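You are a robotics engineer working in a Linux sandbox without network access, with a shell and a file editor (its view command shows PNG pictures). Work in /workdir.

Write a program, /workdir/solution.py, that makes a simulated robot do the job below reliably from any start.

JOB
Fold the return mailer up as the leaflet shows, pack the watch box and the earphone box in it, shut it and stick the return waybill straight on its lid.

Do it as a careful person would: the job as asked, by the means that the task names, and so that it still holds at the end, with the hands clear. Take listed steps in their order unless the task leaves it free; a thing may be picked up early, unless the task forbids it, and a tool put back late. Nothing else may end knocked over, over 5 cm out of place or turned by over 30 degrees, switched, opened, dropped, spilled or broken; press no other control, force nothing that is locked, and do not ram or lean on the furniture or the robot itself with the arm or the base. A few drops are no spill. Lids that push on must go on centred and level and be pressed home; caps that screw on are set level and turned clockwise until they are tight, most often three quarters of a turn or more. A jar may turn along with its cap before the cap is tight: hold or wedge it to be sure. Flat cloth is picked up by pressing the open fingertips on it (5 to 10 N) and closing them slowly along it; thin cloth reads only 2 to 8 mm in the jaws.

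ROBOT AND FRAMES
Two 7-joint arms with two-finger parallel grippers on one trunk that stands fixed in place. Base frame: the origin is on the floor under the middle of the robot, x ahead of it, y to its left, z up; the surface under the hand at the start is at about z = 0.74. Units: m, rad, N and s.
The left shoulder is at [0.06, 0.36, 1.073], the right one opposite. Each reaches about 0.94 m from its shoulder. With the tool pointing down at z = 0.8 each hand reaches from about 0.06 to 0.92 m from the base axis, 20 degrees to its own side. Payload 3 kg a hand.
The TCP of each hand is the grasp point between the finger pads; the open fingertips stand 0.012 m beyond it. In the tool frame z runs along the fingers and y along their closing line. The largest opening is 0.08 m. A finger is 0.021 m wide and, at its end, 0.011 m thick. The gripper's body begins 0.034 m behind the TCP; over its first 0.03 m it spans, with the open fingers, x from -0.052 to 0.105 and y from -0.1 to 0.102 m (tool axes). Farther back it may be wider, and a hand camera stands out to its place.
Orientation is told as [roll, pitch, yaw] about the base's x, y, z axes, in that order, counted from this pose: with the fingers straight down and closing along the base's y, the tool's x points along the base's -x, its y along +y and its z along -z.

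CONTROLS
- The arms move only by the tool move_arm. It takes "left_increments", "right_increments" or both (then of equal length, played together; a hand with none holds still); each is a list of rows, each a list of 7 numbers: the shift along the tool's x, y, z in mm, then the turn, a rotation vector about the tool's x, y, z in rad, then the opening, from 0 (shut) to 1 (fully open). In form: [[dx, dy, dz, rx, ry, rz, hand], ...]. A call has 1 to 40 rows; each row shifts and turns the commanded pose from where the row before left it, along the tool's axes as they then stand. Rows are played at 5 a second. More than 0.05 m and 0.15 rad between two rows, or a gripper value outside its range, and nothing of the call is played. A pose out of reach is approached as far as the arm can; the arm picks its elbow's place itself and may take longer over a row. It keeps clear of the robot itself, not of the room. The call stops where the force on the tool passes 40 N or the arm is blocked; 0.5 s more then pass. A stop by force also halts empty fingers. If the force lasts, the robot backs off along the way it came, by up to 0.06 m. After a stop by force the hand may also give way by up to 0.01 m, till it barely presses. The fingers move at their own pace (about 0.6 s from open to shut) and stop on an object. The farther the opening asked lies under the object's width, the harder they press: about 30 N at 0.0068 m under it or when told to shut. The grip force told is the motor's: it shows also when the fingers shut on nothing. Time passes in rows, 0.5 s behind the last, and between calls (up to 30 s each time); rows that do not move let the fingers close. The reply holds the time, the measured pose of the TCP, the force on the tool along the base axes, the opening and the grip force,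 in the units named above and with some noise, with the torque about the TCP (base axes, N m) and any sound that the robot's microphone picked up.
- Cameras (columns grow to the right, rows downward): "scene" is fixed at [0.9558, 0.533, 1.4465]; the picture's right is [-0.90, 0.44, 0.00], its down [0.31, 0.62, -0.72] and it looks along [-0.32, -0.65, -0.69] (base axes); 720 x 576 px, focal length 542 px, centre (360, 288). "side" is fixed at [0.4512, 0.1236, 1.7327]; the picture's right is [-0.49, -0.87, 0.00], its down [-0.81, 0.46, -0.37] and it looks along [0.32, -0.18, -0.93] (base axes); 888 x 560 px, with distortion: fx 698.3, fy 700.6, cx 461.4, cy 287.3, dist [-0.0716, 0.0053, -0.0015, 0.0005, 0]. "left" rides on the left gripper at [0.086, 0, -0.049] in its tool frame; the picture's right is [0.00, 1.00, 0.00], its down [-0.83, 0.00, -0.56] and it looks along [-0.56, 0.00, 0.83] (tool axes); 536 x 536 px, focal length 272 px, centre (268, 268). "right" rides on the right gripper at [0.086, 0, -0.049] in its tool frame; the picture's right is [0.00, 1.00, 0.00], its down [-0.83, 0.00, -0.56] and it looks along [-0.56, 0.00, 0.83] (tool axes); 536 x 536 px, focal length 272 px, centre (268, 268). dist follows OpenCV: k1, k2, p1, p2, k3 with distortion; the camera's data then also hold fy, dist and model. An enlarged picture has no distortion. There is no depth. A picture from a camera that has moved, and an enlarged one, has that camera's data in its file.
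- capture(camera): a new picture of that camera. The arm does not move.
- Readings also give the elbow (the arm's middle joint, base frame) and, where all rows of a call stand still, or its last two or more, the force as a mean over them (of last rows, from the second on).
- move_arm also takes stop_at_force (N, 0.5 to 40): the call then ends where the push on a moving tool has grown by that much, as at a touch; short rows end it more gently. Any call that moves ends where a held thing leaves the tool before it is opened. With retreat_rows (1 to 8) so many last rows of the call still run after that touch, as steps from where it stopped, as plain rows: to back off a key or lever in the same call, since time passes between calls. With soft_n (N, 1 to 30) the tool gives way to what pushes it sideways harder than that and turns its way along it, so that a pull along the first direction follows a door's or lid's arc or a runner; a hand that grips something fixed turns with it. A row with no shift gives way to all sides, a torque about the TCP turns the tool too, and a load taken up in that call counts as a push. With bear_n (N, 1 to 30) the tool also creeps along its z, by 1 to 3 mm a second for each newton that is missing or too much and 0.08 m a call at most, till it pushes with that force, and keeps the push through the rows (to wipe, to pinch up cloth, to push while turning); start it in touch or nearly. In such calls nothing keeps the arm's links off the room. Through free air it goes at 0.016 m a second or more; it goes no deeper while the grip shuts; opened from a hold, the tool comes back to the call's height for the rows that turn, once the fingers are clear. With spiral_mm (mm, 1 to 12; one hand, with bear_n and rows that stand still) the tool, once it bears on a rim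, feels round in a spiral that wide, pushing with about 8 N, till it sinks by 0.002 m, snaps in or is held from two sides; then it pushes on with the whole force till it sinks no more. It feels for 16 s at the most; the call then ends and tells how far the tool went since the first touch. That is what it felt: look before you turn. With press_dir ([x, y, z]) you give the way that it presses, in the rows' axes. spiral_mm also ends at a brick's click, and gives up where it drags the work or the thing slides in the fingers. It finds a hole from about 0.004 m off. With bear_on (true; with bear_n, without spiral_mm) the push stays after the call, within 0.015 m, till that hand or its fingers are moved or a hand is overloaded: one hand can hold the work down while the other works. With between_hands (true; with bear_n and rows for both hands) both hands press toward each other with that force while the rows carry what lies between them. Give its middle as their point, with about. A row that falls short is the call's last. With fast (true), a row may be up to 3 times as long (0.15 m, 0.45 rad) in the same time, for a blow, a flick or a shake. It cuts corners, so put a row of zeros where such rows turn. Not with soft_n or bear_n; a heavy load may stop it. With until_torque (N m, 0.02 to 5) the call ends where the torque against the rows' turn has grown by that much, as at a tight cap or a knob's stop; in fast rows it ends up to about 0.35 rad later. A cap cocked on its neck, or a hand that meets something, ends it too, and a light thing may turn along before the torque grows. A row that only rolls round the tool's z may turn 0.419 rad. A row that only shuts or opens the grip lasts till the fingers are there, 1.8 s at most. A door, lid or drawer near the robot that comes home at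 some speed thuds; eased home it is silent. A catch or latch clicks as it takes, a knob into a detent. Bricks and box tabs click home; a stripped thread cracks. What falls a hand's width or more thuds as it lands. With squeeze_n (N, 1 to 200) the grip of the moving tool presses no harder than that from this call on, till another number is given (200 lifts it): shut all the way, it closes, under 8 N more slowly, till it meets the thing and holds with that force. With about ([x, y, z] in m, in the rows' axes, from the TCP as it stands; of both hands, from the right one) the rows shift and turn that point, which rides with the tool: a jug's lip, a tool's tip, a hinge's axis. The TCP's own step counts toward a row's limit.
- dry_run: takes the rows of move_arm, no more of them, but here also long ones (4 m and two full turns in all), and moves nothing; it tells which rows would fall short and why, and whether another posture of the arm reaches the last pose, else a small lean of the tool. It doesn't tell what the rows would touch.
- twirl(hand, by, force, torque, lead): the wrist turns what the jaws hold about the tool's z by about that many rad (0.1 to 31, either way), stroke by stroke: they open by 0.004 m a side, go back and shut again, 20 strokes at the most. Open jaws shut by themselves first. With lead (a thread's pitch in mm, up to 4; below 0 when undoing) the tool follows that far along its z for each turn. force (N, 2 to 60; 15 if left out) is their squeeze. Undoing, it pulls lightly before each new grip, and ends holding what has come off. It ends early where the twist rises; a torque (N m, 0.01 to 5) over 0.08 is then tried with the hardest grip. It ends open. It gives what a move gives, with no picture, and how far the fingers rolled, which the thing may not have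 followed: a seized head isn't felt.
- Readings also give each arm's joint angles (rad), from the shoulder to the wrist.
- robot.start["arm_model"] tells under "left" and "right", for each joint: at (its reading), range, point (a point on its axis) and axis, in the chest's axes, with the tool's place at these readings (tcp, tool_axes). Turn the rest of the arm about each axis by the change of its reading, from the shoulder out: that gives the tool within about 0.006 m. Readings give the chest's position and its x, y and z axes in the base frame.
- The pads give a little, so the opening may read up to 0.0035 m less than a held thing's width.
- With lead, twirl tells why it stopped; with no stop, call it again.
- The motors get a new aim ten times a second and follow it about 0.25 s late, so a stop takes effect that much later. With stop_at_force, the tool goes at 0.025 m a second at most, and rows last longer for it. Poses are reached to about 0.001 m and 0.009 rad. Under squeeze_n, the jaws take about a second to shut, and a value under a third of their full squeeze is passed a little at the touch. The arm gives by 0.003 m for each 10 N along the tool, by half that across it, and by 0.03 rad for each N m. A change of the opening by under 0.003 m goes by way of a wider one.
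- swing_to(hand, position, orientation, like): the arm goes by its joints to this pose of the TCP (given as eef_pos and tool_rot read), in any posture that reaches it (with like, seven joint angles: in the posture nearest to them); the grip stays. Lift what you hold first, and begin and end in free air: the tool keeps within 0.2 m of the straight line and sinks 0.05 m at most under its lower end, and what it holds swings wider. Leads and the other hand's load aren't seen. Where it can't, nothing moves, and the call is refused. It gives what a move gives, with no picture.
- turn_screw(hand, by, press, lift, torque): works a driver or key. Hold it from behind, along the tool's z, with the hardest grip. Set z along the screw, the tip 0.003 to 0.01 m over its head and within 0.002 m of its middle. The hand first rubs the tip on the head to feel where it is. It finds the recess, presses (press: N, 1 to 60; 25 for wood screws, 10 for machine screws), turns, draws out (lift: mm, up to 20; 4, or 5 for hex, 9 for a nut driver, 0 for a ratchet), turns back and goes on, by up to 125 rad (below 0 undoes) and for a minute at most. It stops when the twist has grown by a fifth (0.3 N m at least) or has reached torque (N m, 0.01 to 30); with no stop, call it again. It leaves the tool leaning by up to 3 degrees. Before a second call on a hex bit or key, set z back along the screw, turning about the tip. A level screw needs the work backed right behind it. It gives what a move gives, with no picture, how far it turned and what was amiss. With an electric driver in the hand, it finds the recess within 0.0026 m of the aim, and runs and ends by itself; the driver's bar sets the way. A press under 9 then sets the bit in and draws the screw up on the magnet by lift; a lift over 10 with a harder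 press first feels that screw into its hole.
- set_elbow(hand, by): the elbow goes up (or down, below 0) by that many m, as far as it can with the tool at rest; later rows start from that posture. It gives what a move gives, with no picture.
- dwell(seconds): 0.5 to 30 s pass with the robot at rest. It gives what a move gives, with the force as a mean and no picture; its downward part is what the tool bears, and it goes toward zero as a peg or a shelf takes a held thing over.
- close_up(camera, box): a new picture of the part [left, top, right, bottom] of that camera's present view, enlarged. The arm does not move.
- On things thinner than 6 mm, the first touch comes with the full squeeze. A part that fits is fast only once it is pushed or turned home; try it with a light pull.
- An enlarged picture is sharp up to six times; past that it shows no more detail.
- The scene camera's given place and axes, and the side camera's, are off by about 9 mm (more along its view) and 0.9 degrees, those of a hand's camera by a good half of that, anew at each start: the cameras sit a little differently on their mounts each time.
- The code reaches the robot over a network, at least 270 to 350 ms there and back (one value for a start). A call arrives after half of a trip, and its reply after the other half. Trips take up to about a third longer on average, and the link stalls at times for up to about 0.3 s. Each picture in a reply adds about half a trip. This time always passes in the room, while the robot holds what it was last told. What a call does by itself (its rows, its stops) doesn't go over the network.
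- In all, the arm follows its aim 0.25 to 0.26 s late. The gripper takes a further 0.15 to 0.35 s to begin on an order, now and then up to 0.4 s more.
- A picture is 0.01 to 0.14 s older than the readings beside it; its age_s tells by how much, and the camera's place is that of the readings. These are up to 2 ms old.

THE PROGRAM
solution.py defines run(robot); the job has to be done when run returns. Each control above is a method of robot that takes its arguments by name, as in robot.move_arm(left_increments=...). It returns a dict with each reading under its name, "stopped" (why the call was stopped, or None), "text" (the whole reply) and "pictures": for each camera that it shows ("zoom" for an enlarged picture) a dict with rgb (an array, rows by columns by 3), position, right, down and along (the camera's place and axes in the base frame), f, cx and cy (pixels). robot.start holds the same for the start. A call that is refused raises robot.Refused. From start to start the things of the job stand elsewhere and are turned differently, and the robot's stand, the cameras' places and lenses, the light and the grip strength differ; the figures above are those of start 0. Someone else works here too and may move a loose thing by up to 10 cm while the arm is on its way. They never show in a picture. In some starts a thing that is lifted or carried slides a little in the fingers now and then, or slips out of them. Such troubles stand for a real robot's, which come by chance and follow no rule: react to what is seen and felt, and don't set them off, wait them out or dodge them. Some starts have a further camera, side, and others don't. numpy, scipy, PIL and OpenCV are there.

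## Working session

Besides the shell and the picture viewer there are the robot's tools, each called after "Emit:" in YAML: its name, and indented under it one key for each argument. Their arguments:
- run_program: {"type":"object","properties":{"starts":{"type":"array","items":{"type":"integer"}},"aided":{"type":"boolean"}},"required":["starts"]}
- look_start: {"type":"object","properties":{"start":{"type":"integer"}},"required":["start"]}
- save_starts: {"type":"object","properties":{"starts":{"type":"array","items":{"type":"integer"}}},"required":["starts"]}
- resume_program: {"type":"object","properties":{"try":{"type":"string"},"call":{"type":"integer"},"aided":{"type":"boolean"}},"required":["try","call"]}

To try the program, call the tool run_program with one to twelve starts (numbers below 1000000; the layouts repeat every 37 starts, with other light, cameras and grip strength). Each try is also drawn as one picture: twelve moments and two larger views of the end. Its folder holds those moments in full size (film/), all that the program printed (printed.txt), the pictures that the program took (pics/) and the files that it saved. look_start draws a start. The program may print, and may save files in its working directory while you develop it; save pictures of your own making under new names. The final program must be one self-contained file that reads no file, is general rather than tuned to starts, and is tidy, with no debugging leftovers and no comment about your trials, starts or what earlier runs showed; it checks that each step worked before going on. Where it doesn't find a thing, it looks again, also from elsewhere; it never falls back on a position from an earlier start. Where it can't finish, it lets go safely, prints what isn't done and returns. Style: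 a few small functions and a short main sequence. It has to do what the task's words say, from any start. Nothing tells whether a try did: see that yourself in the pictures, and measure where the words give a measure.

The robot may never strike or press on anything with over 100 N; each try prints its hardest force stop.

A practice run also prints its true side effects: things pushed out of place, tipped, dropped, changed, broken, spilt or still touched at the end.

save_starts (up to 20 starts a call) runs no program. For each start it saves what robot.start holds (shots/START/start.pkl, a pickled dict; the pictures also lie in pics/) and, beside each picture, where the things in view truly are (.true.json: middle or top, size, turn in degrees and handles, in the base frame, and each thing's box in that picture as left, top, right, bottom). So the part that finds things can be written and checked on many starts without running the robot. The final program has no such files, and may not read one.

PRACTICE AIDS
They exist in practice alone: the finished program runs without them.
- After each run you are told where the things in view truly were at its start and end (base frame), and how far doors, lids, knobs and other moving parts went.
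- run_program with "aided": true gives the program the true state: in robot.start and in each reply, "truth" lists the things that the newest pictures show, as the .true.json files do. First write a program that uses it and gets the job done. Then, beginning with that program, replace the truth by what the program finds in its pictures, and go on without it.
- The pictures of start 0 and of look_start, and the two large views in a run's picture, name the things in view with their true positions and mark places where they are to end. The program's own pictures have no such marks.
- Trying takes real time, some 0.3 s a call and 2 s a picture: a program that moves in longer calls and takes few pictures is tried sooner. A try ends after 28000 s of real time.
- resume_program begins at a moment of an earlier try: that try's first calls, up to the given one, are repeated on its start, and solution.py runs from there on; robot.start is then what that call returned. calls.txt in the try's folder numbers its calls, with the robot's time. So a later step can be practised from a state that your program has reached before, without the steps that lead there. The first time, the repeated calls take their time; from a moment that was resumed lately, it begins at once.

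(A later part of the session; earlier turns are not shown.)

Emit:
run_program:
  starts: [188,189,191,193,196,197,201,205,206,209,216,220]

```text
start 188: the program ran to its end; ended at 1192 s after 460 calls; force stops 0; side effects: none; picture: runs/083_start188/film.png
truly, at the start (base frame, m): return mailer middle [0.565, 0.059, 0.741], turned -114.0 degrees; watch box middle [0.533, 0.363, 0.749], turned 18.0 degrees; return mailer inside top [0.569, 0.057, 0.743], turned -114.0 degrees; earphone box middle [0.752, 0.315, 0.749], turned 99.0 degrees; return waybill middle [0.629, -0.26, 0.815], turned -113.0 degrees; return mailer left front ear middle [0.535, 0.213, 0.741], turned to -0.0 degrees (shut 90.0, open 0.0); return mailer left inner wall middle [0.65, 0.245, 0.741], turned to 0.0 degrees (shut 90.0, open 0.0); return mailer left wall top middle [0.636, 0.214, 0.741], turned to 0.0 degrees (shut 90.0, open 0.0); label feeder middle [0.658, -0.273, 0.777], turned -113.0 degrees; return mailer left outer wall middle [0.621, 0.182, 0.741], turned to 0.0 degrees (shut 90.0, open 0.0); return mailer front wall middle [0.481, 0.097, 0.741], turned to 0.0 degrees (shut 90.0, open 0.0); return mailer right lid wing middle [0.686, -0.123, 0.741], turned to 0.0 degrees (shut 90.0, open 0.0); return mailer right back ear middle [0.596, -0.095, 0.741], turned to 0.0 degrees (shut 90.0, open 0.0); return mailer left back ear middle [0.701, 0.137, 0.741], turned to 0.0 degrees (shut 90.0, open 0.0); return mailer right inner wall middle [0.481, -0.127, 0.741], turned to 0.0 degrees (shut 90.0, open 0.0); return mailer right wall top middle [0.495, -0.096, 0.741], turned to 0.0 degrees (shut 90.0, open 0.0)
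truly, at the end (base frame, m): return mailer middle [0.495, 0.023, 0.741], turned -91.0 degrees; return waybill middle [0.494, 0.021, 0.804], turned -89.0 degrees; label feeder middle [0.658, -0.273, 0.777], turned -113.0 degrees; lock lead middle [0.519, -0.434, 0.743]; return mailer left wall top middle [0.497, 0.123, 0.805], turned to 78.3 degrees (shut 90.0, open 0.0); barrel plug middle [0.634, -0.41, 0.746], turned -90.0 degrees; return mailer right wall top middle [0.494, -0.077, 0.805], turned to 82.1 degrees (shut 90.0, open 0.0); return mailer left outer wall middle [0.497, 0.126, 0.773], turned to 89.7 degrees (shut 90.0, open 0.0); barrel plug middle [0.634, -0.457, 0.746], turned -90.0 degrees; return mailer left inner wall middle [0.497, 0.119, 0.775], turned to 100.9 degrees (shut 90.0, open 0.0); return mailer right outer wall middle [0.494, -0.08, 0.773], turned to 89.6 degrees (shut 90.0, open 0.0); return mailer left lid wing middle [0.497, 0.11, 0.779], turned to 101.1 degrees (shut 90.0, open 0.0); return mailer right lid wing middle [0.494, -0.069, 0.779], turned to 89.3 degrees (shut 90.0, open 0.0); return mailer right inner wall middle [0.494, -0.073, 0.774], turned to 97.2 degrees (shut 90.0, open 0.0); barrel plug middle [0.634, -0.506, 0.746], turned -90.0 degrees; lock lead middle [0.519, -0.53, 0.743]
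truly, parts that move: return mailer left front ear turns from 90 (shut) to 0 (open) degrees: -0 at the start, -1.5 to 93.2 on the way, 89.6 at the end; return mailer left inner wall turns from 90 (shut) to 0 (open) degrees: 0 at the start, 0 to 110.9 on the way, 100.9 at the end; return mailer left wall top turns from 90 (shut) to 0 (open) degrees: 0 at the start, -0.3 to 81.7 on the way, 78.3 at the end; return mailer left outer wall turns from 90 (shut) to 0 (open) degrees: 0 at the start, -1.3 to 90.4 on the way, 89.7 at the end; return mailer front wall turns from 90 (shut) to 0 (open) degrees: 0 at the start, 0 to 89.2 on the way, 89.1 at the end; return mailer right lid wing turns from 90 (shut) to 0 (open) degrees: 0 at the start, -1.5 to 172 on the way, 89.3 at the end; return mailer right back ear turns from 90 (shut) to 0 (open) degrees: 0 at the start, -12.4 to 151.4 on the way, 89.5 at the end; return mailer left back ear turns from 90 (shut) to 0 (open) degrees: 0 at the start, -12.4 to 149.6 on the way, 89.6 at the end

start 189: the program ran to its end; ended at 1179 s after 467 calls; force stops 0; side effects: none; picture: runs/083_start189/film.png
truly, at the start (base frame, m): return mailer middle [0.499, 0.021, 0.741], turned -70.0 degrees; watch box middle [0.459, 0.367, 0.749], turned -58.0 degrees; return mailer inside top [0.503, 0.022, 0.743], turned -70.0 degrees; earphone box middle [0.705, 0.338, 0.749], turned 96.0 degrees; return waybill middle [0.476, -0.28, 0.815], turned -89.0 degrees; return mailer right back ear middle [0.629, -0.068, 0.741], turned to 0.0 degrees (shut 90.0, open 0.0); return mailer right inner wall middle [0.568, -0.172, 0.741], turned to 0.0 degrees (shut 90.0, open 0.0); return mailer right wall top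 middle [0.557, -0.139, 0.741], turned to 0.0 degrees (shut 90.0, open 0.0); return mailer right outer wall middle [0.545, -0.107, 0.741], turned to 0.0 degrees (shut 90.0, open 0.0); return mailer right lid wing middle [0.713, -0.026, 0.741], turned to 0.0 degrees (shut 90.0, open 0.0); label feeder middle [0.508, -0.279, 0.777], turned -89.0 degrees; return mailer right front ear middle [0.456, -0.13, 0.741], turned to -0.0 degrees (shut 90.0, open 0.0); return mailer back wall middle [0.587, 0.052, 0.741], turned to -0.0 degrees (shut 90.0, open 0.0); return mailer lid middle [0.673, 0.083, 0.741], turned to -0.0 degrees (shut 90.0, open 0.0); leaflet middle [0.957, -0.034, 0.873], turned -94.0 degrees; barrel plug middle [0.634, -0.41, 0.746], turned -90.0 degrees
truly, at the end (base frame, m): return mailer middle [0.505, 0.005, 0.741], turned -91.0 degrees; return waybill middle [0.506, 0.003, 0.804], turned -91.0 degrees; label feeder middle [0.508, -0.28, 0.777], turned -89.0 degrees; lock lead middle [0.518, -0.434, 0.743]; barrel plug middle [0.634, -0.41, 0.746], turned -90.0 degrees; return mailer left wall top middle [0.507, 0.106, 0.805], turned to 81.2 degrees (shut 90.0, open 0.0); return mailer right wall top middle [0.503, -0.095, 0.805], turned to 81.0 degrees (shut 90.0, open 0.0); barrel plug middle [0.634, -0.457, 0.746], turned -90.0 degrees; return mailer left outer wall middle [0.507, 0.109, 0.773], turned to 89.6 degrees (shut 90.0, open 0.0); return mailer right outer wall middle [0.503, -0.098, 0.773], turned to 89.6 degrees (shut 90.0, open 0.0); return mailer left inner wall middle [0.507, 0.102, 0.775], turned to 98.0 degrees (shut 90.0, open 0.0); return mailer right inner wall middle [0.503, -0.091, 0.775], turned to 98.3 degrees (shut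 90.0, open 0.0); return mailer left lid wing middle [0.508, 0.092, 0.779], turned to 102.6 degrees (shut 90.0, open 0.0); barrel plug middle [0.634, -0.506, 0.746], turned -90.0 degrees; lock lead middle [0.518, -0.53, 0.743]; barrel plug middle [0.634, -0.553, 0.746], turned -90.0 degrees
truly, parts that move: return mailer right back ear turns from 90 (shut) to 0 (open) degrees: 0 at the start, -21.4 to 155.6 on the way, 89.5 at the end; return mailer right inner wall turns from 90 (shut) to 0 (open) degrees: 0 at the start, 0 to 110.1 on the way, 98.3 at the end; return mailer right wall top turns from 90 (shut) to 0 (open) degrees: 0 at the start, 0 to 98.4 on the way, 81 at the end; return mailer right outer wall turns from 90 (shut) to 0 (open) degrees: 0 at the start, 0 to 90.4 on the way, 89.6 at the end; return mailer right lid wing turns from 90 (shut) to 0 (open) degrees: 0 at the start, -1.3 to 172 on the way, 89.8 at the end; return mailer right front ear turns from 90 (shut) to 0 (open) degrees: -0 at the start, -0 to 93.2 on the way, 89.6 at the end; return mailer back wall turns from 90 (shut) to 0 (open) degrees: -0 at the start, -0 to 145.2 on the way, 90.9 at the end; return mailer lid turns from 90 (shut) to 0 (open) degrees: -0 at the start, -2.5 to 91.3 on the way, 91.3 at the end

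start 191: the program ran to its end; ended at 1303 s after 488 calls; force stops 0; side effects: none; picture: runs/083_start191/film.png
truly, at the start (base frame, m): return mailer middle [0.508, -0.124, 0.741], turned -117.0 degrees; watch box middle [0.621, 0.161, 0.749], turned -16.0 degrees; return mailer inside top [0.511, -0.126, 0.743], turned -117.0 degrees; earphone box middle [0.773, 0.002, 0.749], turned 39.0 degrees; return waybill middle [0.509, -0.471, 0.815], turned -108.0 degrees; return mailer left front ear middle [0.483, 0.031, 0.741], turned to -0.0 degrees (shut 90.0, open 0.0); return mailer left wall top middle [0.584, 0.027, 0.741], turned to 0.0 degrees (shut 90.0, open 0.0); return mailer left outer wall middle [0.568, -0.004, 0.741], turned to 0.0 degrees (shut 90.0, open 0.0); return mailer left inner wall middle [0.599, 0.058, 0.741], turned to 0.0 degrees (shut 90.0, open 0.0); label feeder middle [0.54, -0.481, 0.777], turned -108.0 degrees; return mailer front wall middle [0.425, -0.083, 0.741], turned to 0.0 degrees (shut 90.0, open 0.0); return mailer left back ear middle [0.647, -0.052, 0.741], turned to 0.0 degrees (shut 90.0, open 0.0); return mailer right lid wing middle [0.622, -0.311, 0.741], turned to 0.0 degrees (shut 90.0, open 0.0); return mailer right back ear middle [0.533, -0.279, 0.741], turned to 0.0 degrees (shut 90.0, open 0.0); return mailer right inner wall middle [0.416, -0.307, 0.741], turned to 0.0 degrees (shut 90.0, open 0.0); return mailer right wall top middle [0.432, -0.276, 0.741], turned to 0.0 degrees (shut 90.0, open 0.0)
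truly, at the end (base frame, m): return waybill middle [0.505, -0.119, 0.804], turned -89.0 degrees; label feeder middle [0.54, -0.481, 0.777], turned -108.0 degrees; return mailer left wall top middle [0.5, -0.018, 0.805], turned to 79.9 degrees (shut 90.0, open 0.0); return mailer right wall top middle [0.503, -0.219, 0.805], turned to 81.4 degrees (shut 90.0, open 0.0); return mailer left outer wall middle [0.5, -0.015, 0.773], turned to 89.6 degrees (shut 90.0, open 0.0); return mailer right outer wall middle [0.503, -0.222, 0.773], turned to 89.6 degrees (shut 90.0, open 0.0); return mailer left inner wall middle [0.5, -0.022, 0.775], turned to 99.3 degrees (shut 90.0, open 0.0); barrel plug middle [0.634, -0.61, 0.746], turned -90.0 degrees; return mailer right inner wall middle [0.503, -0.215, 0.775], turned to 97.9 degrees (shut 90.0, open 0.0); return mailer right lid wing middle [0.503, -0.21, 0.779], turned to 91.2 degrees (shut 90.0, open 0.0); lock lead middle [0.519, -0.634, 0.743]; barrel plug middle [0.634, -0.657, 0.746], turned -90.0 degrees; return mailer lid middle [0.502, -0.118, 0.802], turned to 91.1 degrees (shut 90.0, open 0.0); barrel plug middle [0.634, -0.706, 0.746], turned -90.0 degrees; lock lead middle [0.519, -0.73, 0.743]; return mailer back wall middle [0.562, -0.117, 0.773], turned to 91.1 degrees (shut 90.0, open 0.0)
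truly, parts that move: return mailer left front ear turns from 90 (shut) to 0 (open) degrees: -0 at the start, -1.4 to 92.4 on the way, 89.6 at the end; return mailer left wall top turns from 90 (shut) to 0 (open) degrees: 0 at the start, -0.3 to 90.5 on the way, 79.9 at the end; return mailer left outer wall turns from 90 (shut) to 0 (open) degrees: 0 at the start, -1.8 to 90.4 on the way, 89.6 at the end; return mailer left inner wall turns from 90 (shut) to 0 (open) degrees: 0 at the start, 0 to 110.2 on the way, 99.3 at the end; return mailer front wall turns from 90 (shut) to 0 (open) degrees: 0 at the start, 0 to 89.1 on the way, 89.1 at the end; return mailer left back ear turns from 90 (shut) to 0 (open) degrees: 0 at the start, -17.3 to 152.3 on the way, 89.5 at the end; return mailer right lid wing turns from 90 (shut) to 0 (open) degrees: 0 at the start, -1.5 to 172 on the way, 91.2 at the end; return mailer right back ear turns from 90 (shut) to 0 (open) degrees: 0 at the start, -17.3 to 155.6 on the way, 89.6 at the end
packing the earphone box: stopped in row 24 (left hand): the arm was blocked (forearm on something outside); the commanded pose is now the measured one

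start 193: the program ran to its end; ended at 1264 s after 479 calls; force stops 0; side effects: none; picture: runs/083_start193/film.png
truly, at the start (base frame, m): return mailer middle [0.493, -0.069, 0.741], turned -84.0 degrees; watch box middle [0.542, 0.225, 0.749], turned 176.0 degrees; return mailer inside top [0.497, -0.068, 0.743], turned -84.0 degrees; earphone box middle [0.746, 0.151, 0.749], turned -129.0 degrees; return waybill middle [0.499, -0.422, 0.815], turned -123.0 degrees; label feeder middle [0.526, -0.439, 0.777], turned -123.0 degrees; return mailer right inner wall middle [0.515, -0.271, 0.741], turned to 0.0 degrees (shut 90.0, open 0.0); return mailer right wall top middle [0.511, -0.237, 0.741], turned to 0.0 degrees (shut 90.0, open 0.0); return mailer right outer wall middle [0.507, -0.203, 0.741], turned to 0.0 degrees (shut 90.0, open 0.0); return mailer right front ear middle [0.415, -0.205, 0.741], turned to -0.0 degrees (shut 90.0, open 0.0); return mailer right back ear middle [0.598, -0.185, 0.741], turned to 0.0 degrees (shut 90.0, open 0.0); return mailer left inner wall middle [0.471, 0.134, 0.741], turned to 0.0 degrees (shut 90.0, open 0.0); return mailer right lid wing middle [0.69, -0.163, 0.741], turned to 0.0 degrees (shut 90.0, open 0.0); return mailer left wall top middle [0.475, 0.1, 0.741], turned to 0.0 degrees (shut 90.0, open 0.0); return mailer left back ear middle [0.57, 0.068, 0.741], turned to 0.0 degrees (shut 90.0, open 0.0); return mailer left outer wall middle [0.478, 0.066, 0.741], turned to 0.0 degrees (shut 90.0, open 0.0)
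truly, at the end (base frame, m): return waybill middle [0.509, -0.103, 0.804], turned -90.0 degrees; label feeder middle [0.526, -0.439, 0.777], turned -123.0 degrees; return mailer right wall top middle [0.506, -0.203, 0.805], turned to 82.5 degrees (shut 90.0, open 0.0); return mailer left wall top middle [0.512, -0.003, 0.805], turned to 82.1 degrees (shut 90.0, open 0.0); barrel plug middle [0.634, -0.56, 0.746], turned -90.0 degrees; lock lead middle [0.518, -0.584, 0.743]; return mailer right outer wall middle [0.506, -0.207, 0.773], turned to 89.6 degrees (shut 90.0, open 0.0); return mailer left outer wall middle [0.512, 0.0, 0.773], turned to 89.6 degrees (shut 90.0, open 0.0); return mailer right lid wing middle [0.506, -0.195, 0.779], turned to 90.4 degrees (shut 90.0, open 0.0); return mailer right inner wall middle [0.506, -0.2, 0.774], turned to 96.8 degrees (shut 90.0, open 0.0); return mailer left inner wall middle [0.512, -0.007, 0.774], turned to 97.2 degrees (shut 90.0, open 0.0); barrel plug middle [0.634, -0.607, 0.746], turned -90.0 degrees; barrel plug middle [0.634, -0.656, 0.746], turned -90.0 degrees; lock lead middle [0.518, -0.68, 0.743]; return mailer lid middle [0.509, -0.103, 0.802], turned to 91.2 degrees (shut 90.0, open 0.0); barrel plug middle [0.634, -0.703, 0.746], turned -90.0 degrees
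truly, parts that move: return mailer right inner wall turns from 90 (shut) to 0 (open) degrees: 0 at the start, 0 to 110 on the way, 96.8 at the end; return mailer right wall top turns from 90 (shut) to 0 (open) degrees: 0 at the start, 0 to 94.7 on the way, 82.5 at the end; return mailer right outer wall turns from 90 (shut) to 0 (open) degrees: 0 at the start, 0 to 89.9 on the way, 89.6 at the end; return mailer right front ear turns from 90 (shut) to 0 (open) degrees: -0 at the start, -0 to 91.9 on the way, 89.5 at the end; return mailer right back ear turns from 90 (shut) to 0 (open) degrees: 0 at the start, -14.9 to 154.6 on the way, 89.6 at the end; return mailer left inner wall turns from 90 (shut) to 0 (open) degrees: 0 at the start, 0 to 109.7 on the way, 97.2 at the end; return mailer right lid wing turns from 90 (shut) to 0 (open) degrees: 0 at the start, -1.4 to 172 on the way, 90.4 at the end; return mailer left wall top turns from 90 (shut) to 0 (open) degrees: 0 at the start, -0.4 to 98.2 on the way, 82.1 at the end

start 196: the program ran to its end; ended at 1270 s after 495 calls; force stops 0; side effects: none; picture: runs/083_start196/film.png
truly, at the start (base frame, m): return mailer middle [0.449, -0.095, 0.741], turned -87.0 degrees; watch box middle [0.397, 0.199, 0.749], turned -148.0 degrees; return mailer inside top [0.453, -0.095, 0.743], turned -87.0 degrees; earphone box middle [0.679, 0.141, 0.749], turned -178.0 degrees; return waybill middle [0.482, -0.415, 0.815], turned -69.0 degrees; label feeder middle [0.512, -0.404, 0.777], turned -69.0 degrees; return mailer right inner wall middle [0.459, -0.299, 0.741], turned to 0.0 degrees (shut 90.0, open 0.0); return mailer right back ear middle [0.547, -0.218, 0.741], turned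 to 0.0 degrees (shut 90.0, open 0.0); return mailer right wall top middle [0.457, -0.265, 0.741], turned to 0.0 degrees (shut 90.0, open 0.0); return mailer right outer wall middle [0.455, -0.23, 0.741], turned to 0.0 degrees (shut 90.0, open 0.0); return mailer left back ear middle [0.535, 0.036, 0.741], turned to 0.0 degrees (shut 90.0, open 0.0); return mailer right lid wing middle [0.64, -0.202, 0.741], turned to 0.0 degrees (shut 90.0, open 0.0); return mailer left lid wing middle [0.629, 0.029, 0.741], turned to 0.0 degrees (shut 90.0, open 0.0); return mailer left inner wall middle [0.439, 0.108, 0.741], turned to 0.0 degrees (shut 90.0, open 0.0); return mailer left wall top middle [0.441, 0.074, 0.741], turned to 0.0 degrees (shut 90.0, open 0.0); return mailer left outer wall middle [0.443, 0.039, 0.741], turned to 0.0 degrees (shut 90.0, open 0.0)
truly, at the end (base frame, m): return mailer middle [0.461, -0.109, 0.741], turned -90.0 degrees; return waybill middle [0.466, -0.108, 0.804], turned -90.0 degrees; label feeder middle [0.512, -0.404, 0.777], turned -69.0 degrees; barrel plug middle [0.534, -0.56, 0.746], turned -90.0 degrees; return mailer right wall top middle [0.461, -0.209, 0.805], turned to 80.8 degrees (shut 90.0, open 0.0); return mailer left wall top middle [0.461, -0.008, 0.805], turned to 81.5 degrees (shut 90.0, open 0.0); lock lead middle [0.419, -0.584, 0.743]; return mailer right outer wall middle [0.461, -0.212, 0.773], turned to 89.6 degrees (shut 90.0, open 0.0); return mailer left outer wall middle [0.461, -0.005, 0.773], turned to 89.6 degrees (shut 90.0, open 0.0); return mailer right inner wall middle [0.461, -0.205, 0.775], turned to 98.5 degrees (shut 90.0, open 0.0); return mailer right lid wing middle [0.462, -0.2, 0.779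], turned to 91.0 degrees (shut 90.0, open 0.0); return mailer left inner wall middle [0.461, -0.012, 0.774], turned to 97.7 degrees (shut 90.0, open 0.0); barrel plug middle [0.534, -0.703, 0.746], turned -90.0 degrees; lock lead middle [0.419, -0.68, 0.743]; return mailer lid middle [0.462, -0.109, 0.802], turned to 91.4 degrees (shut 90.0, open 0.0); return mailer back wall middle [0.522, -0.108, 0.773], turned to 90.8 degrees (shut 90.0, open 0.0)
truly, parts that move: return mailer right inner wall turns from 90 (shut) to 0 (open) degrees: 0 at the start, 0 to 111.2 on the way, 98.5 at the end; return mailer right back ear turns from 90 (shut) to 0 (open) degrees: 0 at the start, -19.1 to 156.5 on the way, 89.6 at the end; return mailer right wall top turns from 90 (shut) to 0 (open) degrees: 0 at the start, 0 to 95.6 on the way, 80.8 at the end; return mailer right outer wall turns from 90 (shut) to 0 (open) degrees: 0 at the start, 0 to 90.4 on the way, 89.6 at the end; return mailer left back ear turns from 90 (shut) to 0 (open) degrees: 0 at the start, -19.1 to 149.6 on the way, 89.5 at the end; return mailer right lid wing turns from 90 (shut) to 0 (open) degrees: 0 at the start, -1.4 to 172 on the way, 91 at the end; return mailer left lid wing turns from 90 (shut) to 0 (open) degrees: 0 at the start, -1.2 to 172 on the way, 102.7 at the end; return mailer left inner wall turns from 90 (shut) to 0 (open) degrees: 0 at the start, 0 to 109.8 on the way, 97.7 at the end

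start 197: the program ran to its end; ended at 1272 s after 514 calls; force stops 0; side effects: none; picture: runs/083_start197/film.png
truly, at the start (base frame, m): return mailer middle [0.497, 0.003, 0.741], turned -125.0 degrees; watch box middle [0.404, 0.278, 0.749], turned 76.0 degrees; return mailer inside top [0.501, 0.001, 0.743], turned -125.0 degrees; earphone box middle [0.697, 0.276, 0.749], turned 123.0 degrees; return waybill middle [0.504, -0.332, 0.815], turned -82.0 degrees; label feeder middle [0.536, -0.328, 0.777], turned -82.0 degrees; return mailer right back ear middle [0.5, -0.154, 0.741], turned to 0.0 degrees (shut 90.0, open 0.0); return mailer right lid wing middle [0.584, -0.197, 0.741], turned to 0.0 degrees (shut 90.0, open 0.0); return mailer right wall top middle [0.401, -0.136, 0.741], turned to 0.0 degrees (shut 90.0, open 0.0); return mailer right inner wall middle [0.381, -0.164, 0.741], turned to 0.0 degrees (shut 90.0, open 0.0); return mailer right outer wall middle [0.42, -0.108, 0.741], turned to 0.0 degrees (shut 90.0, open 0.0); return mailer back wall middle [0.574, -0.05, 0.741], turned to -0.0 degrees (shut 90.0, open 0.0); return mailer lid middle [0.649, -0.102, 0.741], turned to -0.0 degrees (shut 90.0, open 0.0); return mailer right front ear middle [0.349, -0.049, 0.741], turned to -0.0 degrees (shut 90.0, open 0.0); return mailer tuck flap middle [0.721, -0.152, 0.741], turned to -0.0 degrees (shut 90.0, open 0.0); return mailer left front ear middle [0.494, 0.16, 0.741], turned to -0.0 degrees (shut 90.0, open 0.0)
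truly, at the end (base frame, m): return waybill middle [0.497, -0.054, 0.804], turned -90.0 degrees; label feeder middle [0.536, -0.328, 0.777], turned -82.0 degrees; barrel plug middle [0.584, -0.46, 0.746], turned -90.0 degrees; lock lead middle [0.469, -0.484, 0.743]; barrel plug middle [0.584, -0.507, 0.746], turned -90.0 degrees; return mailer left wall top middle [0.495, 0.049, 0.805], turned to 83.9 degrees (shut 90.0, open 0.0); return mailer right wall top middle [0.501, -0.151, 0.805], turned to 82.0 degrees (shut 90.0, open 0.0); return mailer left outer wall middle [0.495, 0.052, 0.773], turned to 89.6 degrees (shut 90.0, open 0.0); barrel plug middle [0.584, -0.556, 0.746], turned -90.0 degrees; return mailer right outer wall middle [0.501, -0.155, 0.773], turned to 89.6 degrees (shut 90.0, open 0.0); return mailer left inner wall middle [0.496, 0.045, 0.774], turned to 95.4 degrees (shut 90.0, open 0.0); return mailer right lid wing middle [0.501, -0.143, 0.779], turned to 89.1 degrees (shut 90.0, open 0.0); return mailer right inner wall middle [0.501, -0.147, 0.774], turned to 97.3 degrees (shut 90.0, open 0.0); return mailer left lid wing middle [0.496, 0.036, 0.779], turned to 102.7 degrees (shut 90.0, open 0.0); lock lead middle [0.469, -0.58, 0.743]; barrel plug middle [0.584, -0.603, 0.746], turned -90.0 degrees
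truly, parts that move: return mailer right back ear turns from 90 (shut) to 0 (open) degrees: 0 at the start, -18.5 to 156.6 on the way, 89.6 at the end; return mailer right lid wing turns from 90 (shut) to 0 (open) degrees: 0 at the start, -1.4 to 172 on the way, 89.1 at the end; return mailer right wall top turns from 90 (shut) to 0 (open) degrees: 0 at the start, 0 to 96 on the way, 82 at the end; return mailer right inner wall turns from 90 (shut) to 0 (open) degrees: 0 at the start, 0 to 110.1 on the way, 97.3 at the end; return mailer right outer wall turns from 90 (shut) to 0 (open) degrees: 0 at the start, 0 to 90 on the way, 89.6 at the end; return mailer back wall turns from 90 (shut) to 0 (open) degrees: -0 at the start, -0 to 144.1 on the way, 91.2 at the end; return mailer lid turns from 90 (shut) to 0 (open) degrees: -0 at the start, -1.3 to 91 on the way, 91 at the end; return mailer right front ear turns from 90 (shut) to 0 (open) degrees: -0 at the start, -3.7 to 92.9 on the way, 89.5 at the end

start 201: the program ran to its end; ended at 1425 s after 550 calls; force stops 0; side effects: none; picture: runs/083_start201/film.png
truly, at the start (base frame, m): return mailer middle [0.551, -0.02, 0.741], turned -69.0 degrees; watch box middle [0.432, 0.28, 0.749], turned -87.0 degrees; return mailer inside top [0.554, -0.018, 0.743], turned -69.0 degrees; earphone box middle [0.663, 0.326, 0.749], turned -19.0 degrees; return waybill middle [0.483, -0.331, 0.815], turned -97.0 degrees; return mailer right front ear middle [0.512, -0.172, 0.741], turned to -0.0 degrees (shut 90.0, open 0.0); return mailer right outer wall middle [0.6, -0.145, 0.741], turned to 0.0 degrees (shut 90.0, open 0.0); return mailer front wall middle [0.464, -0.054,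 0.741], turned to 0.0 degrees (shut 90.0, open 0.0); return mailer right wall top middle [0.613, -0.178, 0.741], turned to 0.0 degrees (shut 90.0, open 0.0); return mailer right inner wall middle [0.625, -0.21, 0.741], turned to 0.0 degrees (shut 90.0, open 0.0); label feeder middle [0.515, -0.334, 0.777], turned -97.0 degrees; return mailer right back ear middle [0.682, -0.105, 0.741], turned to 0.0 degrees (shut 90.0, open 0.0); return mailer back wall middle [0.637, 0.014, 0.741], turned to -0.0 degrees (shut 90.0, open 0.0); return mailer left front ear middle [0.419, 0.065, 0.741], turned to -0.0 degrees (shut 90.0, open 0.0); return mailer left outer wall middle [0.501, 0.106, 0.741], turned to 0.0 degrees (shut 90.0, open 0.0); return mailer left inner wall middle [0.476, 0.17, 0.741], turned to 0.0 degrees (shut 90.0, open 0.0)
truly, at the end (base frame, m): return waybill middle [0.502, -0.051, 0.804], turned -91.0 degrees; label feeder middle [0.515, -0.334, 0.777], turned -97.0 degrees; lock lead middle [0.518, -0.484, 0.743]; barrel plug middle [0.634, -0.46, 0.746], turned -90.0 degrees; return mailer left wall top middle [0.504, 0.051, 0.805], turned to 83.8 degrees (shut 90.0, open 0.0); return mailer right wall top middle [0.501, -0.15, 0.805], turned to 81.1 degrees (shut 90.0, open 0.0); barrel plug middle [0.634, -0.507, 0.746], turned -90.0 degrees; return mailer left outer wall middle [0.504, 0.054, 0.773], turned to 89.6 degrees (shut 90.0, open 0.0); return mailer right outer wall middle [0.501, -0.153, 0.773], turned to 89.6 degrees (shut 90.0, open 0.0); return mailer left inner wall middle [0.504, 0.047, 0.774], turned to 95.5 degrees (shut 90.0, open 0.0); return mailer right inner wall middle [0.501, -0.146, 0.775], turned to 98.2 degrees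 (shut 90.0, open 0.0); return mailer right lid wing middle [0.501, -0.141, 0.779], turned to 90.6 degrees (shut 90.0, open 0.0); return mailer right front ear middle [0.465, -0.149, 0.774], turned to 89.5 degrees (shut 90.0, open 0.0); barrel plug middle [0.634, -0.556, 0.746], turned -90.0 degrees; lock lead middle [0.518, -0.58, 0.743]; barrel plug middle [0.634, -0.603, 0.746], turned -90.0 degrees
truly, parts that move: return mailer right front ear turns from 90 (shut) to 0 (open) degrees: -0 at the start, -0 to 91.5 on the way, 89.5 at the end; return mailer right outer wall turns from 90 (shut) to 0 (open) degrees: 0 at the start, 0 to 90.1 on the way, 89.6 at the end; return mailer front wall turns from 90 (shut) to 0 (open) degrees: 0 at the start, 0 to 89 on the way, 86 at the end; return mailer right wall top turns from 90 (shut) to 0 (open) degrees: 0 at the start, 0 to 96 on the way, 81.1 at the end; return mailer right inner wall turns from 90 (shut) to 0 (open) degrees: 0 at the start, 0 to 109.9 on the way, 98.2 at the end; return mailer right back ear turns from 90 (shut) to 0 (open) degrees: 0 at the start, -19.1 to 157.9 on the way, 89.6 at the end; return mailer back wall turns from 90 (shut) to 0 (open) degrees: -0 at the start, -0 to 144.4 on the way, 91.2 at the end; return mailer left front ear turns from 90 (shut) to 0 (open) degrees: -0 at the start, -1.4 to 92.9 on the way, 89.7 at the end

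start 205: the program ran to its end; ended at 1250 s after 491 calls; force stops 0; side effects: none; picture: runs/083_start205/film.png
truly, at the start (base frame, m): return mailer middle [0.484, 0.057, 0.741], turned -98.0 degrees; watch box middle [0.465, 0.345, 0.749], turned 0.0 degrees; return mailer inside top [0.488, 0.056, 0.743], turned -98.0 degrees; earphone box middle [0.648, 0.263, 0.749], turned -157.0 degrees; return waybill middle [0.408, -0.291, 0.815], turned -75.0 degrees; return mailer left inner wall middle [0.511, 0.259, 0.741], turned to 0.0 degrees (shut 90.0, open 0.0); return mailer left front ear middle [0.41, 0.195, 0.741], turned to -0.0 degrees (shut 90.0, open 0.0); return mailer left wall top middle [0.506, 0.225, 0.741], turned to 0.0 degrees (shut 90.0, open 0.0); return mailer left outer wall middle [0.502, 0.191, 0.741], turned to 0.0 degrees (shut 90.0, open 0.0); return mailer right lid wing middle [0.653, -0.082, 0.741], turned to 0.0 degrees (shut 90.0, open 0.0); return mailer right back ear middle [0.558, -0.081, 0.741], turned to 0.0 degrees (shut 90.0, open 0.0); return mailer lid middle [0.667, 0.033, 0.741], turned to -0.0 degrees (shut 90.0, open 0.0); return mailer back wall middle [0.576, 0.045, 0.741], turned to -0.0 degrees (shut 90.0, open 0.0); return mailer tuck flap middle [0.754, 0.021, 0.741], turned to -0.0 degrees (shut 90.0, open 0.0); return mailer left back ear middle [0.592, 0.171, 0.741], turned to 0.0 degrees (shut 90.0, open 0.0); return mailer right outer wall middle [0.466, -0.077, 0.741], turned to 0.0 degrees (shut 90.0, open 0.0)
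truly, at the end (base frame, m): return mailer middle [0.498, -0.008, 0.741], turned -89.0 degrees; return waybill middle [0.503, -0.008, 0.804], turned -90.0 degrees; label feeder middle [0.439, -0.283, 0.777], turned -75.0 degrees; barrel plug middle [0.584, -0.41, 0.746], turned -90.0 degrees; lock lead middle [0.468, -0.434, 0.743]; barrel plug middle [0.584, -0.457, 0.746], turned -90.0 degrees; return mailer left wall top middle [0.496, 0.092, 0.805], turned to 80.3 degrees (shut 90.0, open 0.0); return mailer right wall top middle [0.5, -0.108, 0.805], turned to 81.3 degrees (shut 90.0, open 0.0); barrel plug middle [0.584, -0.506, 0.746], turned -90.0 degrees; return mailer left outer wall middle [0.496, 0.096, 0.773], turned to 89.6 degrees (shut 90.0, open 0.0); return mailer right outer wall middle [0.5, -0.111, 0.773], turned to 89.6 degrees (shut 90.0, open 0.0); return mailer left inner wall middle [0.496, 0.089, 0.775], turned to 99.0 degrees (shut 90.0, open 0.0); return mailer right inner wall middle [0.5, -0.104, 0.775], turned to 98.0 degrees (shut 90.0, open 0.0); return mailer left lid wing middle [0.497, 0.08, 0.779], turned to 101.1 degrees (shut 90.0, open 0.0); lock lead middle [0.468, -0.53, 0.743]; barrel plug middle [0.584, -0.553, 0.746], turned -90.0 degrees
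truly, parts that move: return mailer left inner wall turns from 90 (shut) to 0 (open) degrees: 0 at the start, 0 to 110.4 on the way, 99 at the end; return mailer left front ear turns from 90 (shut) to 0 (open) degrees: -0 at the start, -1.1 to 92.2 on the way, 89.5 at the end; return mailer left wall top turns from 90 (shut) to 0 (open) degrees: 0 at the start, -0.3 to 92.7 on the way, 80.3 at the end; return mailer left outer wall turns from 90 (shut) to 0 (open) degrees: 0 at the start, -1.9 to 90.4 on the way, 89.6 at the end; return mailer right lid wing turns from 90 (shut) to 0 (open) degrees: 0 at the start, -1.3 to 172 on the way, 89.1 at the end; return mailer right back ear turns from 90 (shut) to 0 (open) degrees: 0 at the start, -19.7 to 153.3 on the way, 89.6 at the end; return mailer lid turns from 90 (shut) to 0 (open) degrees: -0 at the start, -0.9 to 91.4 on the way, 91.4 at the end; return mailer back wall turns from 90 (shut) to 0 (open) degrees: -0 at the start, -0 to 144.6 on the way, 90.8 at the end

start 206: the program ran to its end; ended at 1395 s after 543 calls; force stops 0; side effects: none; picture: runs/083_start206/film.png
truly, at the start (base frame, m): return mailer middle [0.557, 0.044, 0.741], turned -90.0 degrees; watch box middle [0.499, 0.354, 0.749], turned 91.0 degrees; return mailer inside top [0.561, 0.044, 0.743], turned -90.0 degrees; earphone box middle [0.826, 0.244, 0.749], turned -148.0 degrees; return waybill middle [0.709, -0.242, 0.815], turned -80.0 degrees; return mailer right outer wall middle [0.556, -0.091, 0.741], turned to 0.0 degrees (shut 90.0, open 0.0); return mailer right wall top middle [0.556, -0.126, 0.741], turned to 0.0 degrees (shut 90.0, open 0.0); return mailer right inner wall middle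 [0.555, -0.16, 0.741], turned to 0.0 degrees (shut 90.0, open 0.0); return mailer right back ear middle [0.648, -0.084, 0.741], turned to 0.0 degrees (shut 90.0, open 0.0); return mailer right front ear middle [0.464, -0.082, 0.741], turned to -0.0 degrees (shut 90.0, open 0.0); return mailer left inner wall middle [0.559, 0.248, 0.741], turned to 0.0 degrees (shut 90.0, open 0.0); return mailer left wall top middle [0.559, 0.214, 0.741], turned to 0.0 degrees (shut 90.0, open 0.0); return mailer back wall middle [0.65, 0.043, 0.741], turned to -0.0 degrees (shut 90.0, open 0.0); return mailer right lid wing middle [0.742, -0.073, 0.741], turned to 0.0 degrees (shut 90.0, open 0.0); label feeder middle [0.741, -0.237, 0.777], turned -80.0 degrees; return mailer left outer wall middle [0.558, 0.179, 0.741], turned to 0.0 degrees (shut 90.0, open 0.0)
truly, at the end (base frame, m): return waybill middle [0.503, 0.024, 0.804], turned -90.0 degrees; return mailer left wall top middle [0.503, 0.124, 0.805], turned to 80.6 degrees (shut 90.0, open 0.0); lock lead middle [0.569, -0.434, 0.743]; return mailer right wall top middle [0.505, -0.077, 0.805], turned to 82.2 degrees (shut 90.0, open 0.0); label feeder middle [0.741, -0.237, 0.777], turned -80.0 degrees; barrel plug middle [0.684, -0.41, 0.746], turned -90.0 degrees; return mailer left outer wall middle [0.503, 0.127, 0.773], turned to 89.6 degrees (shut 90.0, open 0.0); return mailer right outer wall middle [0.505, -0.08, 0.773], turned to 89.6 degrees (shut 90.0, open 0.0); return mailer left inner wall middle [0.503, 0.12, 0.775], turned to 98.7 degrees (shut 90.0, open 0.0); return mailer right inner wall middle [0.505, -0.073, 0.774], turned to 97.1 degrees (shut 90.0, open 0.0); return mailer right lid wing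 middle [0.505, -0.068, 0.779], turned to 90.4 degrees (shut 90.0, open 0.0); barrel plug middle [0.684, -0.457, 0.746], turned -90.0 degrees; lock lead middle [0.569, -0.53, 0.743]; barrel plug middle [0.684, -0.506, 0.746], turned -90.0 degrees; return mailer lid middle [0.504, 0.024, 0.802], turned to 91.1 degrees (shut 90.0, open 0.0); barrel plug middle [0.684, -0.553, 0.746], turned -90.0 degrees
truly, parts that move: return mailer right outer wall turns from 90 (shut) to 0 (open) degrees: 0 at the start, -0.1 to 90.4 on the way, 89.6 at the end; return mailer right wall top turns from 90 (shut) to 0 (open) degrees: 0 at the start, 0 to 95.1 on the way, 82.2 at the end; return mailer right inner wall turns from 90 (shut) to 0 (open) degrees: 0 at the start, 0 to 107.9 on the way, 97.1 at the end; return mailer right back ear turns from 90 (shut) to 0 (open) degrees: 0 at the start, -20.1 to 154.6 on the way, 89.5 at the end; return mailer right front ear turns from 90 (shut) to 0 (open) degrees: -0 at the start, -0 to 92.4 on the way, 89.5 at the end; return mailer left inner wall turns from 90 (shut) to 0 (open) degrees: 0 at the start, 0 to 109.5 on the way, 98.7 at the end; return mailer left wall top turns from 90 (shut) to 0 (open) degrees: 0 at the start, -0.3 to 91.8 on the way, 80.6 at the end; return mailer back wall turns from 90 (shut) to 0 (open) degrees: -0 at the start, -0 to 144.8 on the way, 91.1 at the end
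creasing the back wall: the arms cannot make this move
creasing the back wall: the arms cannot make this move

start 209: the program ran to its end; ended at 1162 s after 454 calls; force stops 0; side effects: none; picture: runs/083_start209/film.png
truly, at the start (base frame, m): return mailer middle [0.577, 0.038, 0.741], turned -70.0 degrees; watch box middle [0.59, 0.356, 0.749], turned 2.0 degrees; return mailer inside top [0.58, 0.04, 0.743], turned -70.0 degrees; earphone box middle [0.733, 0.341, 0.749], turned -106.0 degrees; return waybill middle [0.579, -0.307, 0.815], turned -71.0 degrees; return mailer right front ear middle [0.534, -0.113, 0.741], turned to -0.0 degrees (shut 90.0, open 0.0); label feeder middle [0.609, -0.297, 0.777], turned -71.0 degrees; return mailer right wall top middle [0.634, -0.121, 0.741], turned to 0.0 degrees (shut 90.0, open 0.0); return mailer right inner wall middle [0.646, -0.154, 0.741], turned to 0.0 degrees (shut 90.0, open 0.0); return mailer right outer wall middle [0.623, -0.089, 0.741], turned to 0.0 degrees (shut 90.0, open 0.0); return mailer left inner wall middle [0.507, 0.23, 0.741], turned to 0.0 degrees (shut 90.0, open 0.0); return mailer front wall middle [0.489, 0.007, 0.741], turned to 0.0 degrees (shut 90.0, open 0.0); return mailer left wall top middle [0.519, 0.198, 0.741], turned to 0.0 degrees (shut 90.0, open 0.0); return mailer right back ear middle [0.706, -0.05, 0.741], turned to 0.0 degrees (shut 90.0, open 0.0); return mailer left back ear middle [0.619, 0.189, 0.741], turned to 0.0 degrees (shut 90.0, open 0.0); return mailer left outer wall middle [0.531, 0.165, 0.741], turned to 0.0 degrees (shut 90.0, open 0.0)
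truly, at the end (base frame, m): return mailer middle [0.512, -0.006, 0.741], turned -88.0 degrees; watch box middle [0.498, -0.003, 0.77], turned -88.0 degrees; return mailer inside top [0.516, -0.006, 0.743], turned -88.0 degrees; earphone box middle [0.516, -0.005, 0.752], turned -178.0 degrees; return waybill middle [0.579, -0.307, 0.815], turned -71.0 degrees; label feeder middle [0.609, -0.297, 0.777], turned -71.0 degrees; return mailer right lid wing middle [0.555, -0.097, 0.865], turned to 89.7 degrees (shut 90.0, open 0.0); return mailer left lid wing middle [0.55, 0.082, 0.865], turned to 103.1 degrees (shut 90.0, open 0.0); lock lead middle [0.569, -0.434, 0.743]; return mailer left wall top middle [0.508, 0.094, 0.805], turned to 83.3 degrees (shut 90.0, open 0.0); return mailer right wall top middle [0.515, -0.106, 0.805], turned to 80.2 degrees (shut 90.0, open 0.0); barrel plug middle [0.684, -0.41, 0.746], turned -90.0 degrees; return mailer left outer wall middle [0.508, 0.097, 0.773], turned to 89.6 degrees (shut 90.0, open 0.0); return mailer right outer wall middle [0.515, -0.109, 0.773], turned to 89.6 degrees (shut 90.0, open 0.0); return mailer tuck flap middle [0.556, -0.004, 0.944], turned to 45.8 degrees (shut 90.0, open 0.0); return mailer left inner wall middle [0.508, 0.09, 0.774], turned to 96.0 degrees (shut 90.0, open 0.0)
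truly, parts that move: return mailer right front ear turns from 90 (shut) to 0 (open) degrees: -0 at the start, -0 to 92.6 on the way, 89.5 at the end; return mailer right wall top turns from 90 (shut) to 0 (open) degrees: 0 at the start, -0.1 to 94.1 on the way, 80.2 at the end; return mailer right inner wall turns from 90 (shut) to 0 (open) degrees: 0 at the start, 0 to 109.2 on the way, 99 at the end; return mailer right outer wall turns from 90 (shut) to 0 (open) degrees: 0 at the start, 0 to 90.4 on the way, 89.6 at the end; return mailer left inner wall turns from 90 (shut) to 0 (open) degrees: 0 at the start, 0 to 109.5 on the way, 96 at the end; return mailer front wall turns from 90 (shut) to 0 (open) degrees: 0 at the start, 0 to 89 on the way, 88.4 at the end; return mailer left wall top turns from 90 (shut) to 0 (open) degrees: 0 at the start, -0.4 to 98.7 on the way, 83.3 at the end; return mailer right back ear turns from 90 (shut) to 0 (open) degrees: 0 at the start, -23.4 to 154.5 on the way, 89.5 at the end
shutting the lid: the arm finds no way
shutting the lid: the arm finds no way
shutting the lid: the arm finds no way
shutting the lid: the arm finds no way
Not done: shutting the lid, laying the waybill on the lid, pressing the waybill on

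start 216: the program ran to its end; ended at 1316 s after 487 calls; force stops 2, the hardest at 46 N; side effects: none; picture: runs/083_start216/film.png
truly, at the start (base frame, m): return mailer middle [0.525, -0.177, 0.741], turned -60.0 degrees; watch box middle [0.497, 0.169, 0.749], turned 172.0 degrees; return mailer inside top [0.528, -0.175, 0.743], turned -60.0 degrees; earphone box middle [0.758, 0.137, 0.749], turned 50.0 degrees; return waybill middle [0.539, -0.493, 0.815], turned -99.0 degrees; return mailer left lid wing middle [0.628, 0.015, 0.741], turned to 0.0 degrees (shut 90.0, open 0.0); label feeder middle [0.57, -0.498, 0.777], turned -99.0 degrees; return mailer right front ear middle [0.509, -0.333, 0.741], turned to -0.0 degrees (shut 90.0, open 0.0); return mailer left back ear middle [0.541, -0.021, 0.741], turned to 0.0 degrees (shut 90.0, open 0.0); return mailer right inner wall middle [0.626, -0.354, 0.741], turned to 0.0 degrees (shut 90.0, open 0.0); return mailer right wall top middle [0.609, -0.324, 0.741], turned to 0.0 degrees (shut 90.0, open 0.0); return mailer right outer wall middle [0.592, -0.294, 0.741], turned to 0.0 degrees (shut 90.0, open 0.0); return mailer tuck flap middle [0.761, -0.042, 0.741], turned to -0.0 degrees (shut 90.0, open 0.0); return mailer lid middle [0.685, -0.085, 0.741], turned to -0.0 degrees (shut 90.0, open 0.0); return mailer left inner wall middle [0.423, 0.0, 0.741], turned to 0.0 degrees (shut 90.0, open 0.0); return mailer left wall top middle [0.44, -0.03, 0.741], turned to 0.0 degrees (shut 90.0, open 0.0)
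truly, at the end (base frame, m): return mailer middle [0.517, -0.108, 0.741], turned -91.0 degrees; return waybill middle [0.522, -0.109, 0.804], turned -92.0 degrees; label feeder middle [0.57, -0.498, 0.777], turned -99.0 degrees; return mailer right wall top middle [0.516, -0.208, 0.805], turned to 80.9 degrees (shut 90.0, open 0.0); return mailer left wall top middle [0.518, -0.008, 0.805], turned to 80.9 degrees (shut 90.0, open 0.0); return mailer right outer wall middle [0.516, -0.212, 0.773], turned to 89.6 degrees (shut 90.0, open 0.0); return mailer left outer wall middle [0.519, -0.005, 0.773], turned to 89.6 degrees (shut 90.0, open 0.0); return mailer right inner wall middle [0.516, -0.204, 0.775], turned to 98.4 degrees (shut 90.0, open 0.0); return mailer right lid wing middle [0.517, -0.2, 0.779], turned to 90.9 degrees (shut 90.0, open 0.0); return mailer left inner wall middle [0.518, -0.012, 0.775], turned to 98.4 degrees (shut 90.0, open 0.0); return mailer left front ear middle [0.482, -0.007, 0.773], turned to 89.5 degrees (shut 90.0, open 0.0); lock lead middle [0.519, -0.634, 0.743]; return mailer lid middle [0.518, -0.108, 0.802], turned to 91.2 degrees (shut 90.0, open 0.0); barrel plug middle [0.634, -0.706, 0.746], turned -90.0 degrees; return mailer back wall middle [0.578, -0.109, 0.773], turned to 91.0 degrees (shut 90.0, open 0.0); lock lead middle [0.519, -0.73, 0.743]
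truly, parts that move: return mailer left lid wing turns from 90 (shut) to 0 (open) degrees: 0 at the start, -0.7 to 172 on the way, 102.7 at the end; return mailer right front ear turns from 90 (shut) to 0 (open) degrees: -0 at the start, -1 to 91.1 on the way, 89.5 at the end; return mailer left back ear turns from 90 (shut) to 0 (open) degrees: 0 at the start, -18.3 to 150.9 on the way, 89.5 at the end; return mailer right inner wall turns from 90 (shut) to 0 (open) degrees: 0 at the start, 0 to 109.7 on the way, 98.4 at the end; return mailer right wall top turns from 90 (shut) to 0 (open) degrees: 0 at the start, 0 to 94.7 on the way, 80.9 at the end; return mailer right outer wall turns from 90 (shut) to 0 (open) degrees: 0 at the start, 0 to 90.4 on the way, 89.6 at the end; return mailer tuck flap turns from 90 (shut) to 0 (open) degrees: -0 at the start, -0 to 114.4 on the way, 88.3 at the end; return mailer lid turns from 90 (shut) to 0 (open) degrees: -0 at the start, -2.7 to 91.2 on the way, 91.2 at the end
raising the front wall: stopped in row 12 (left hand): the force on the tool passed its limit at 40 N (the readings are from after the stop); the commanded pose is now the measured one
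raising the front wall: stopped in row 20 (left hand): the force on the tool passed its limit at 46 N (the readings are from after the stop); the commanded pose is now the measured one
packing the earphone box: the earphone box has been moved

start 220: the program ran to its end; ended at 1185 s after 445 calls; force stops 0; side effects: none; picture: runs/083_start220/film.png
truly, at the start (base frame, m): return mailer middle [0.608, -0.071, 0.741], turned -123.0 degrees; watch box middle [0.52, 0.157, 0.749], turned 90.0 degrees; return mailer inside top [0.611, -0.073, 0.743], turned -123.0 degrees; earphone box middle [0.75, 0.181, 0.749], turned 14.0 degrees; return waybill middle [0.726, -0.466, 0.815], turned -113.0 degrees; return mailer right back ear middle [0.616, -0.228, 0.741], turned to 0.0 degrees (shut 90.0, open 0.0); return mailer left front ear middle [0.599, 0.086, 0.741], turned to -0.0 degrees (shut 90.0, open 0.0); return mailer right lid wing middle [0.702, -0.268, 0.741], turned to 0.0 degrees (shut 90.0, open 0.0); return mailer right wall top middle [0.516, -0.214, 0.741], turned to 0.0 degrees (shut 90.0, open 0.0); return mailer right inner wall middle [0.498, -0.243, 0.741], turned to 0.0 degrees (shut 90.0, open 0.0); return mailer right outer wall middle [0.535, -0.185, 0.741], turned to 0.0 degrees (shut 90.0, open 0.0); return mailer left inner wall middle [0.718, 0.101, 0.741], turned to 0.0 degrees (shut 90.0, open 0.0); return mailer left wall top middle [0.699, 0.072, 0.741], turned to 0.0 degrees (shut 90.0, open 0.0); return mailer left outer wall middle [0.68, 0.043, 0.741], turned to 0.0 degrees (shut 90.0, open 0.0); return mailer back wall middle [0.686, -0.121, 0.741], turned to -0.0 degrees (shut 90.0, open 0.0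); return mailer lid middle [0.763, -0.17, 0.741], turned to -0.0 degrees (shut 90.0, open 0.0)
truly, at the end (base frame, m): return waybill middle [0.503, -0.087, 0.804], turned -90.0 degrees; return mailer left wall top middle [0.498, 0.014, 0.805], turned to 78.9 degrees (shut 90.0, open 0.0); return mailer right wall top middle [0.5, -0.187, 0.805], turned to 81.2 degrees (shut 90.0, open 0.0); return mailer left outer wall middle [0.498, 0.017, 0.773], turned to 89.7 degrees (shut 90.0, open 0.0); return mailer right outer wall middle [0.5, -0.19, 0.773], turned to 89.6 degrees (shut 90.0, open 0.0); return mailer left inner wall middle [0.498, 0.01, 0.775], turned to 100.3 degrees (shut 90.0, open 0.0); return mailer right lid wing middle [0.501, -0.178, 0.779], turned to 89.9 degrees (shut 90.0, open 0.0); return mailer right inner wall middle [0.5, -0.183, 0.775], turned to 98.1 degrees (shut 90.0, open 0.0); label feeder middle [0.755, -0.479, 0.777], turned -113.0 degrees; lock lead middle [0.569, -0.634, 0.743]; barrel plug middle [0.684, -0.61, 0.746], turned -90.0 degrees; return mailer lid middle [0.5, -0.086, 0.802], turned to 91.2 degrees (shut 90.0, open 0.0); barrel plug middle [0.684, -0.657, 0.746], turned -90.0 degrees; return mailer back wall middle [0.56, -0.086, 0.773], turned to 91.0 degrees (shut 90.0, open 0.0); return mailer front wall middle [0.437, -0.087, 0.773], turned to 89.2 degrees (shut 90.0, open 0.0); lock lead middle [0.569, -0.73, 0.743]
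truly, parts that move: return mailer right back ear turns from 90 (shut) to 0 (open) degrees: 0 at the start, -14.5 to 155.4 on the way, 89.6 at the end; return mailer left front ear turns from 90 (shut) to 0 (open) degrees: -0 at the start, -1.4 to 93.8 on the way, 89.6 at the end; return mailer right lid wing turns from 90 (shut) to 0 (open) degrees: 0 at the start, -1.4 to 172 on the way, 89.9 at the end; return mailer right wall top turns from 90 (shut) to 0 (open) degrees: 0 at the start, 0 to 96.7 on the way, 81.2 at the end; return mailer right inner wall turns from 90 (shut) to 0 (open) degrees: 0 at the start, 0 to 108.9 on the way, 98.1 at the end; return mailer right outer wall turns from 90 (shut) to 0 (open) degrees: 0 at the start, 0 to 90.1 on the way, 89.6 at the end; return mailer left inner wall turns from 90 (shut) to 0 (open) degrees: 0 at the start, 0 to 111.9 on the way, 100.3 at the end; return mailer left wall top turns from 90 (shut) to 0 (open) degrees: 0 at the start, -0.3 to 80.3 on the way, 78.9 at the end
```

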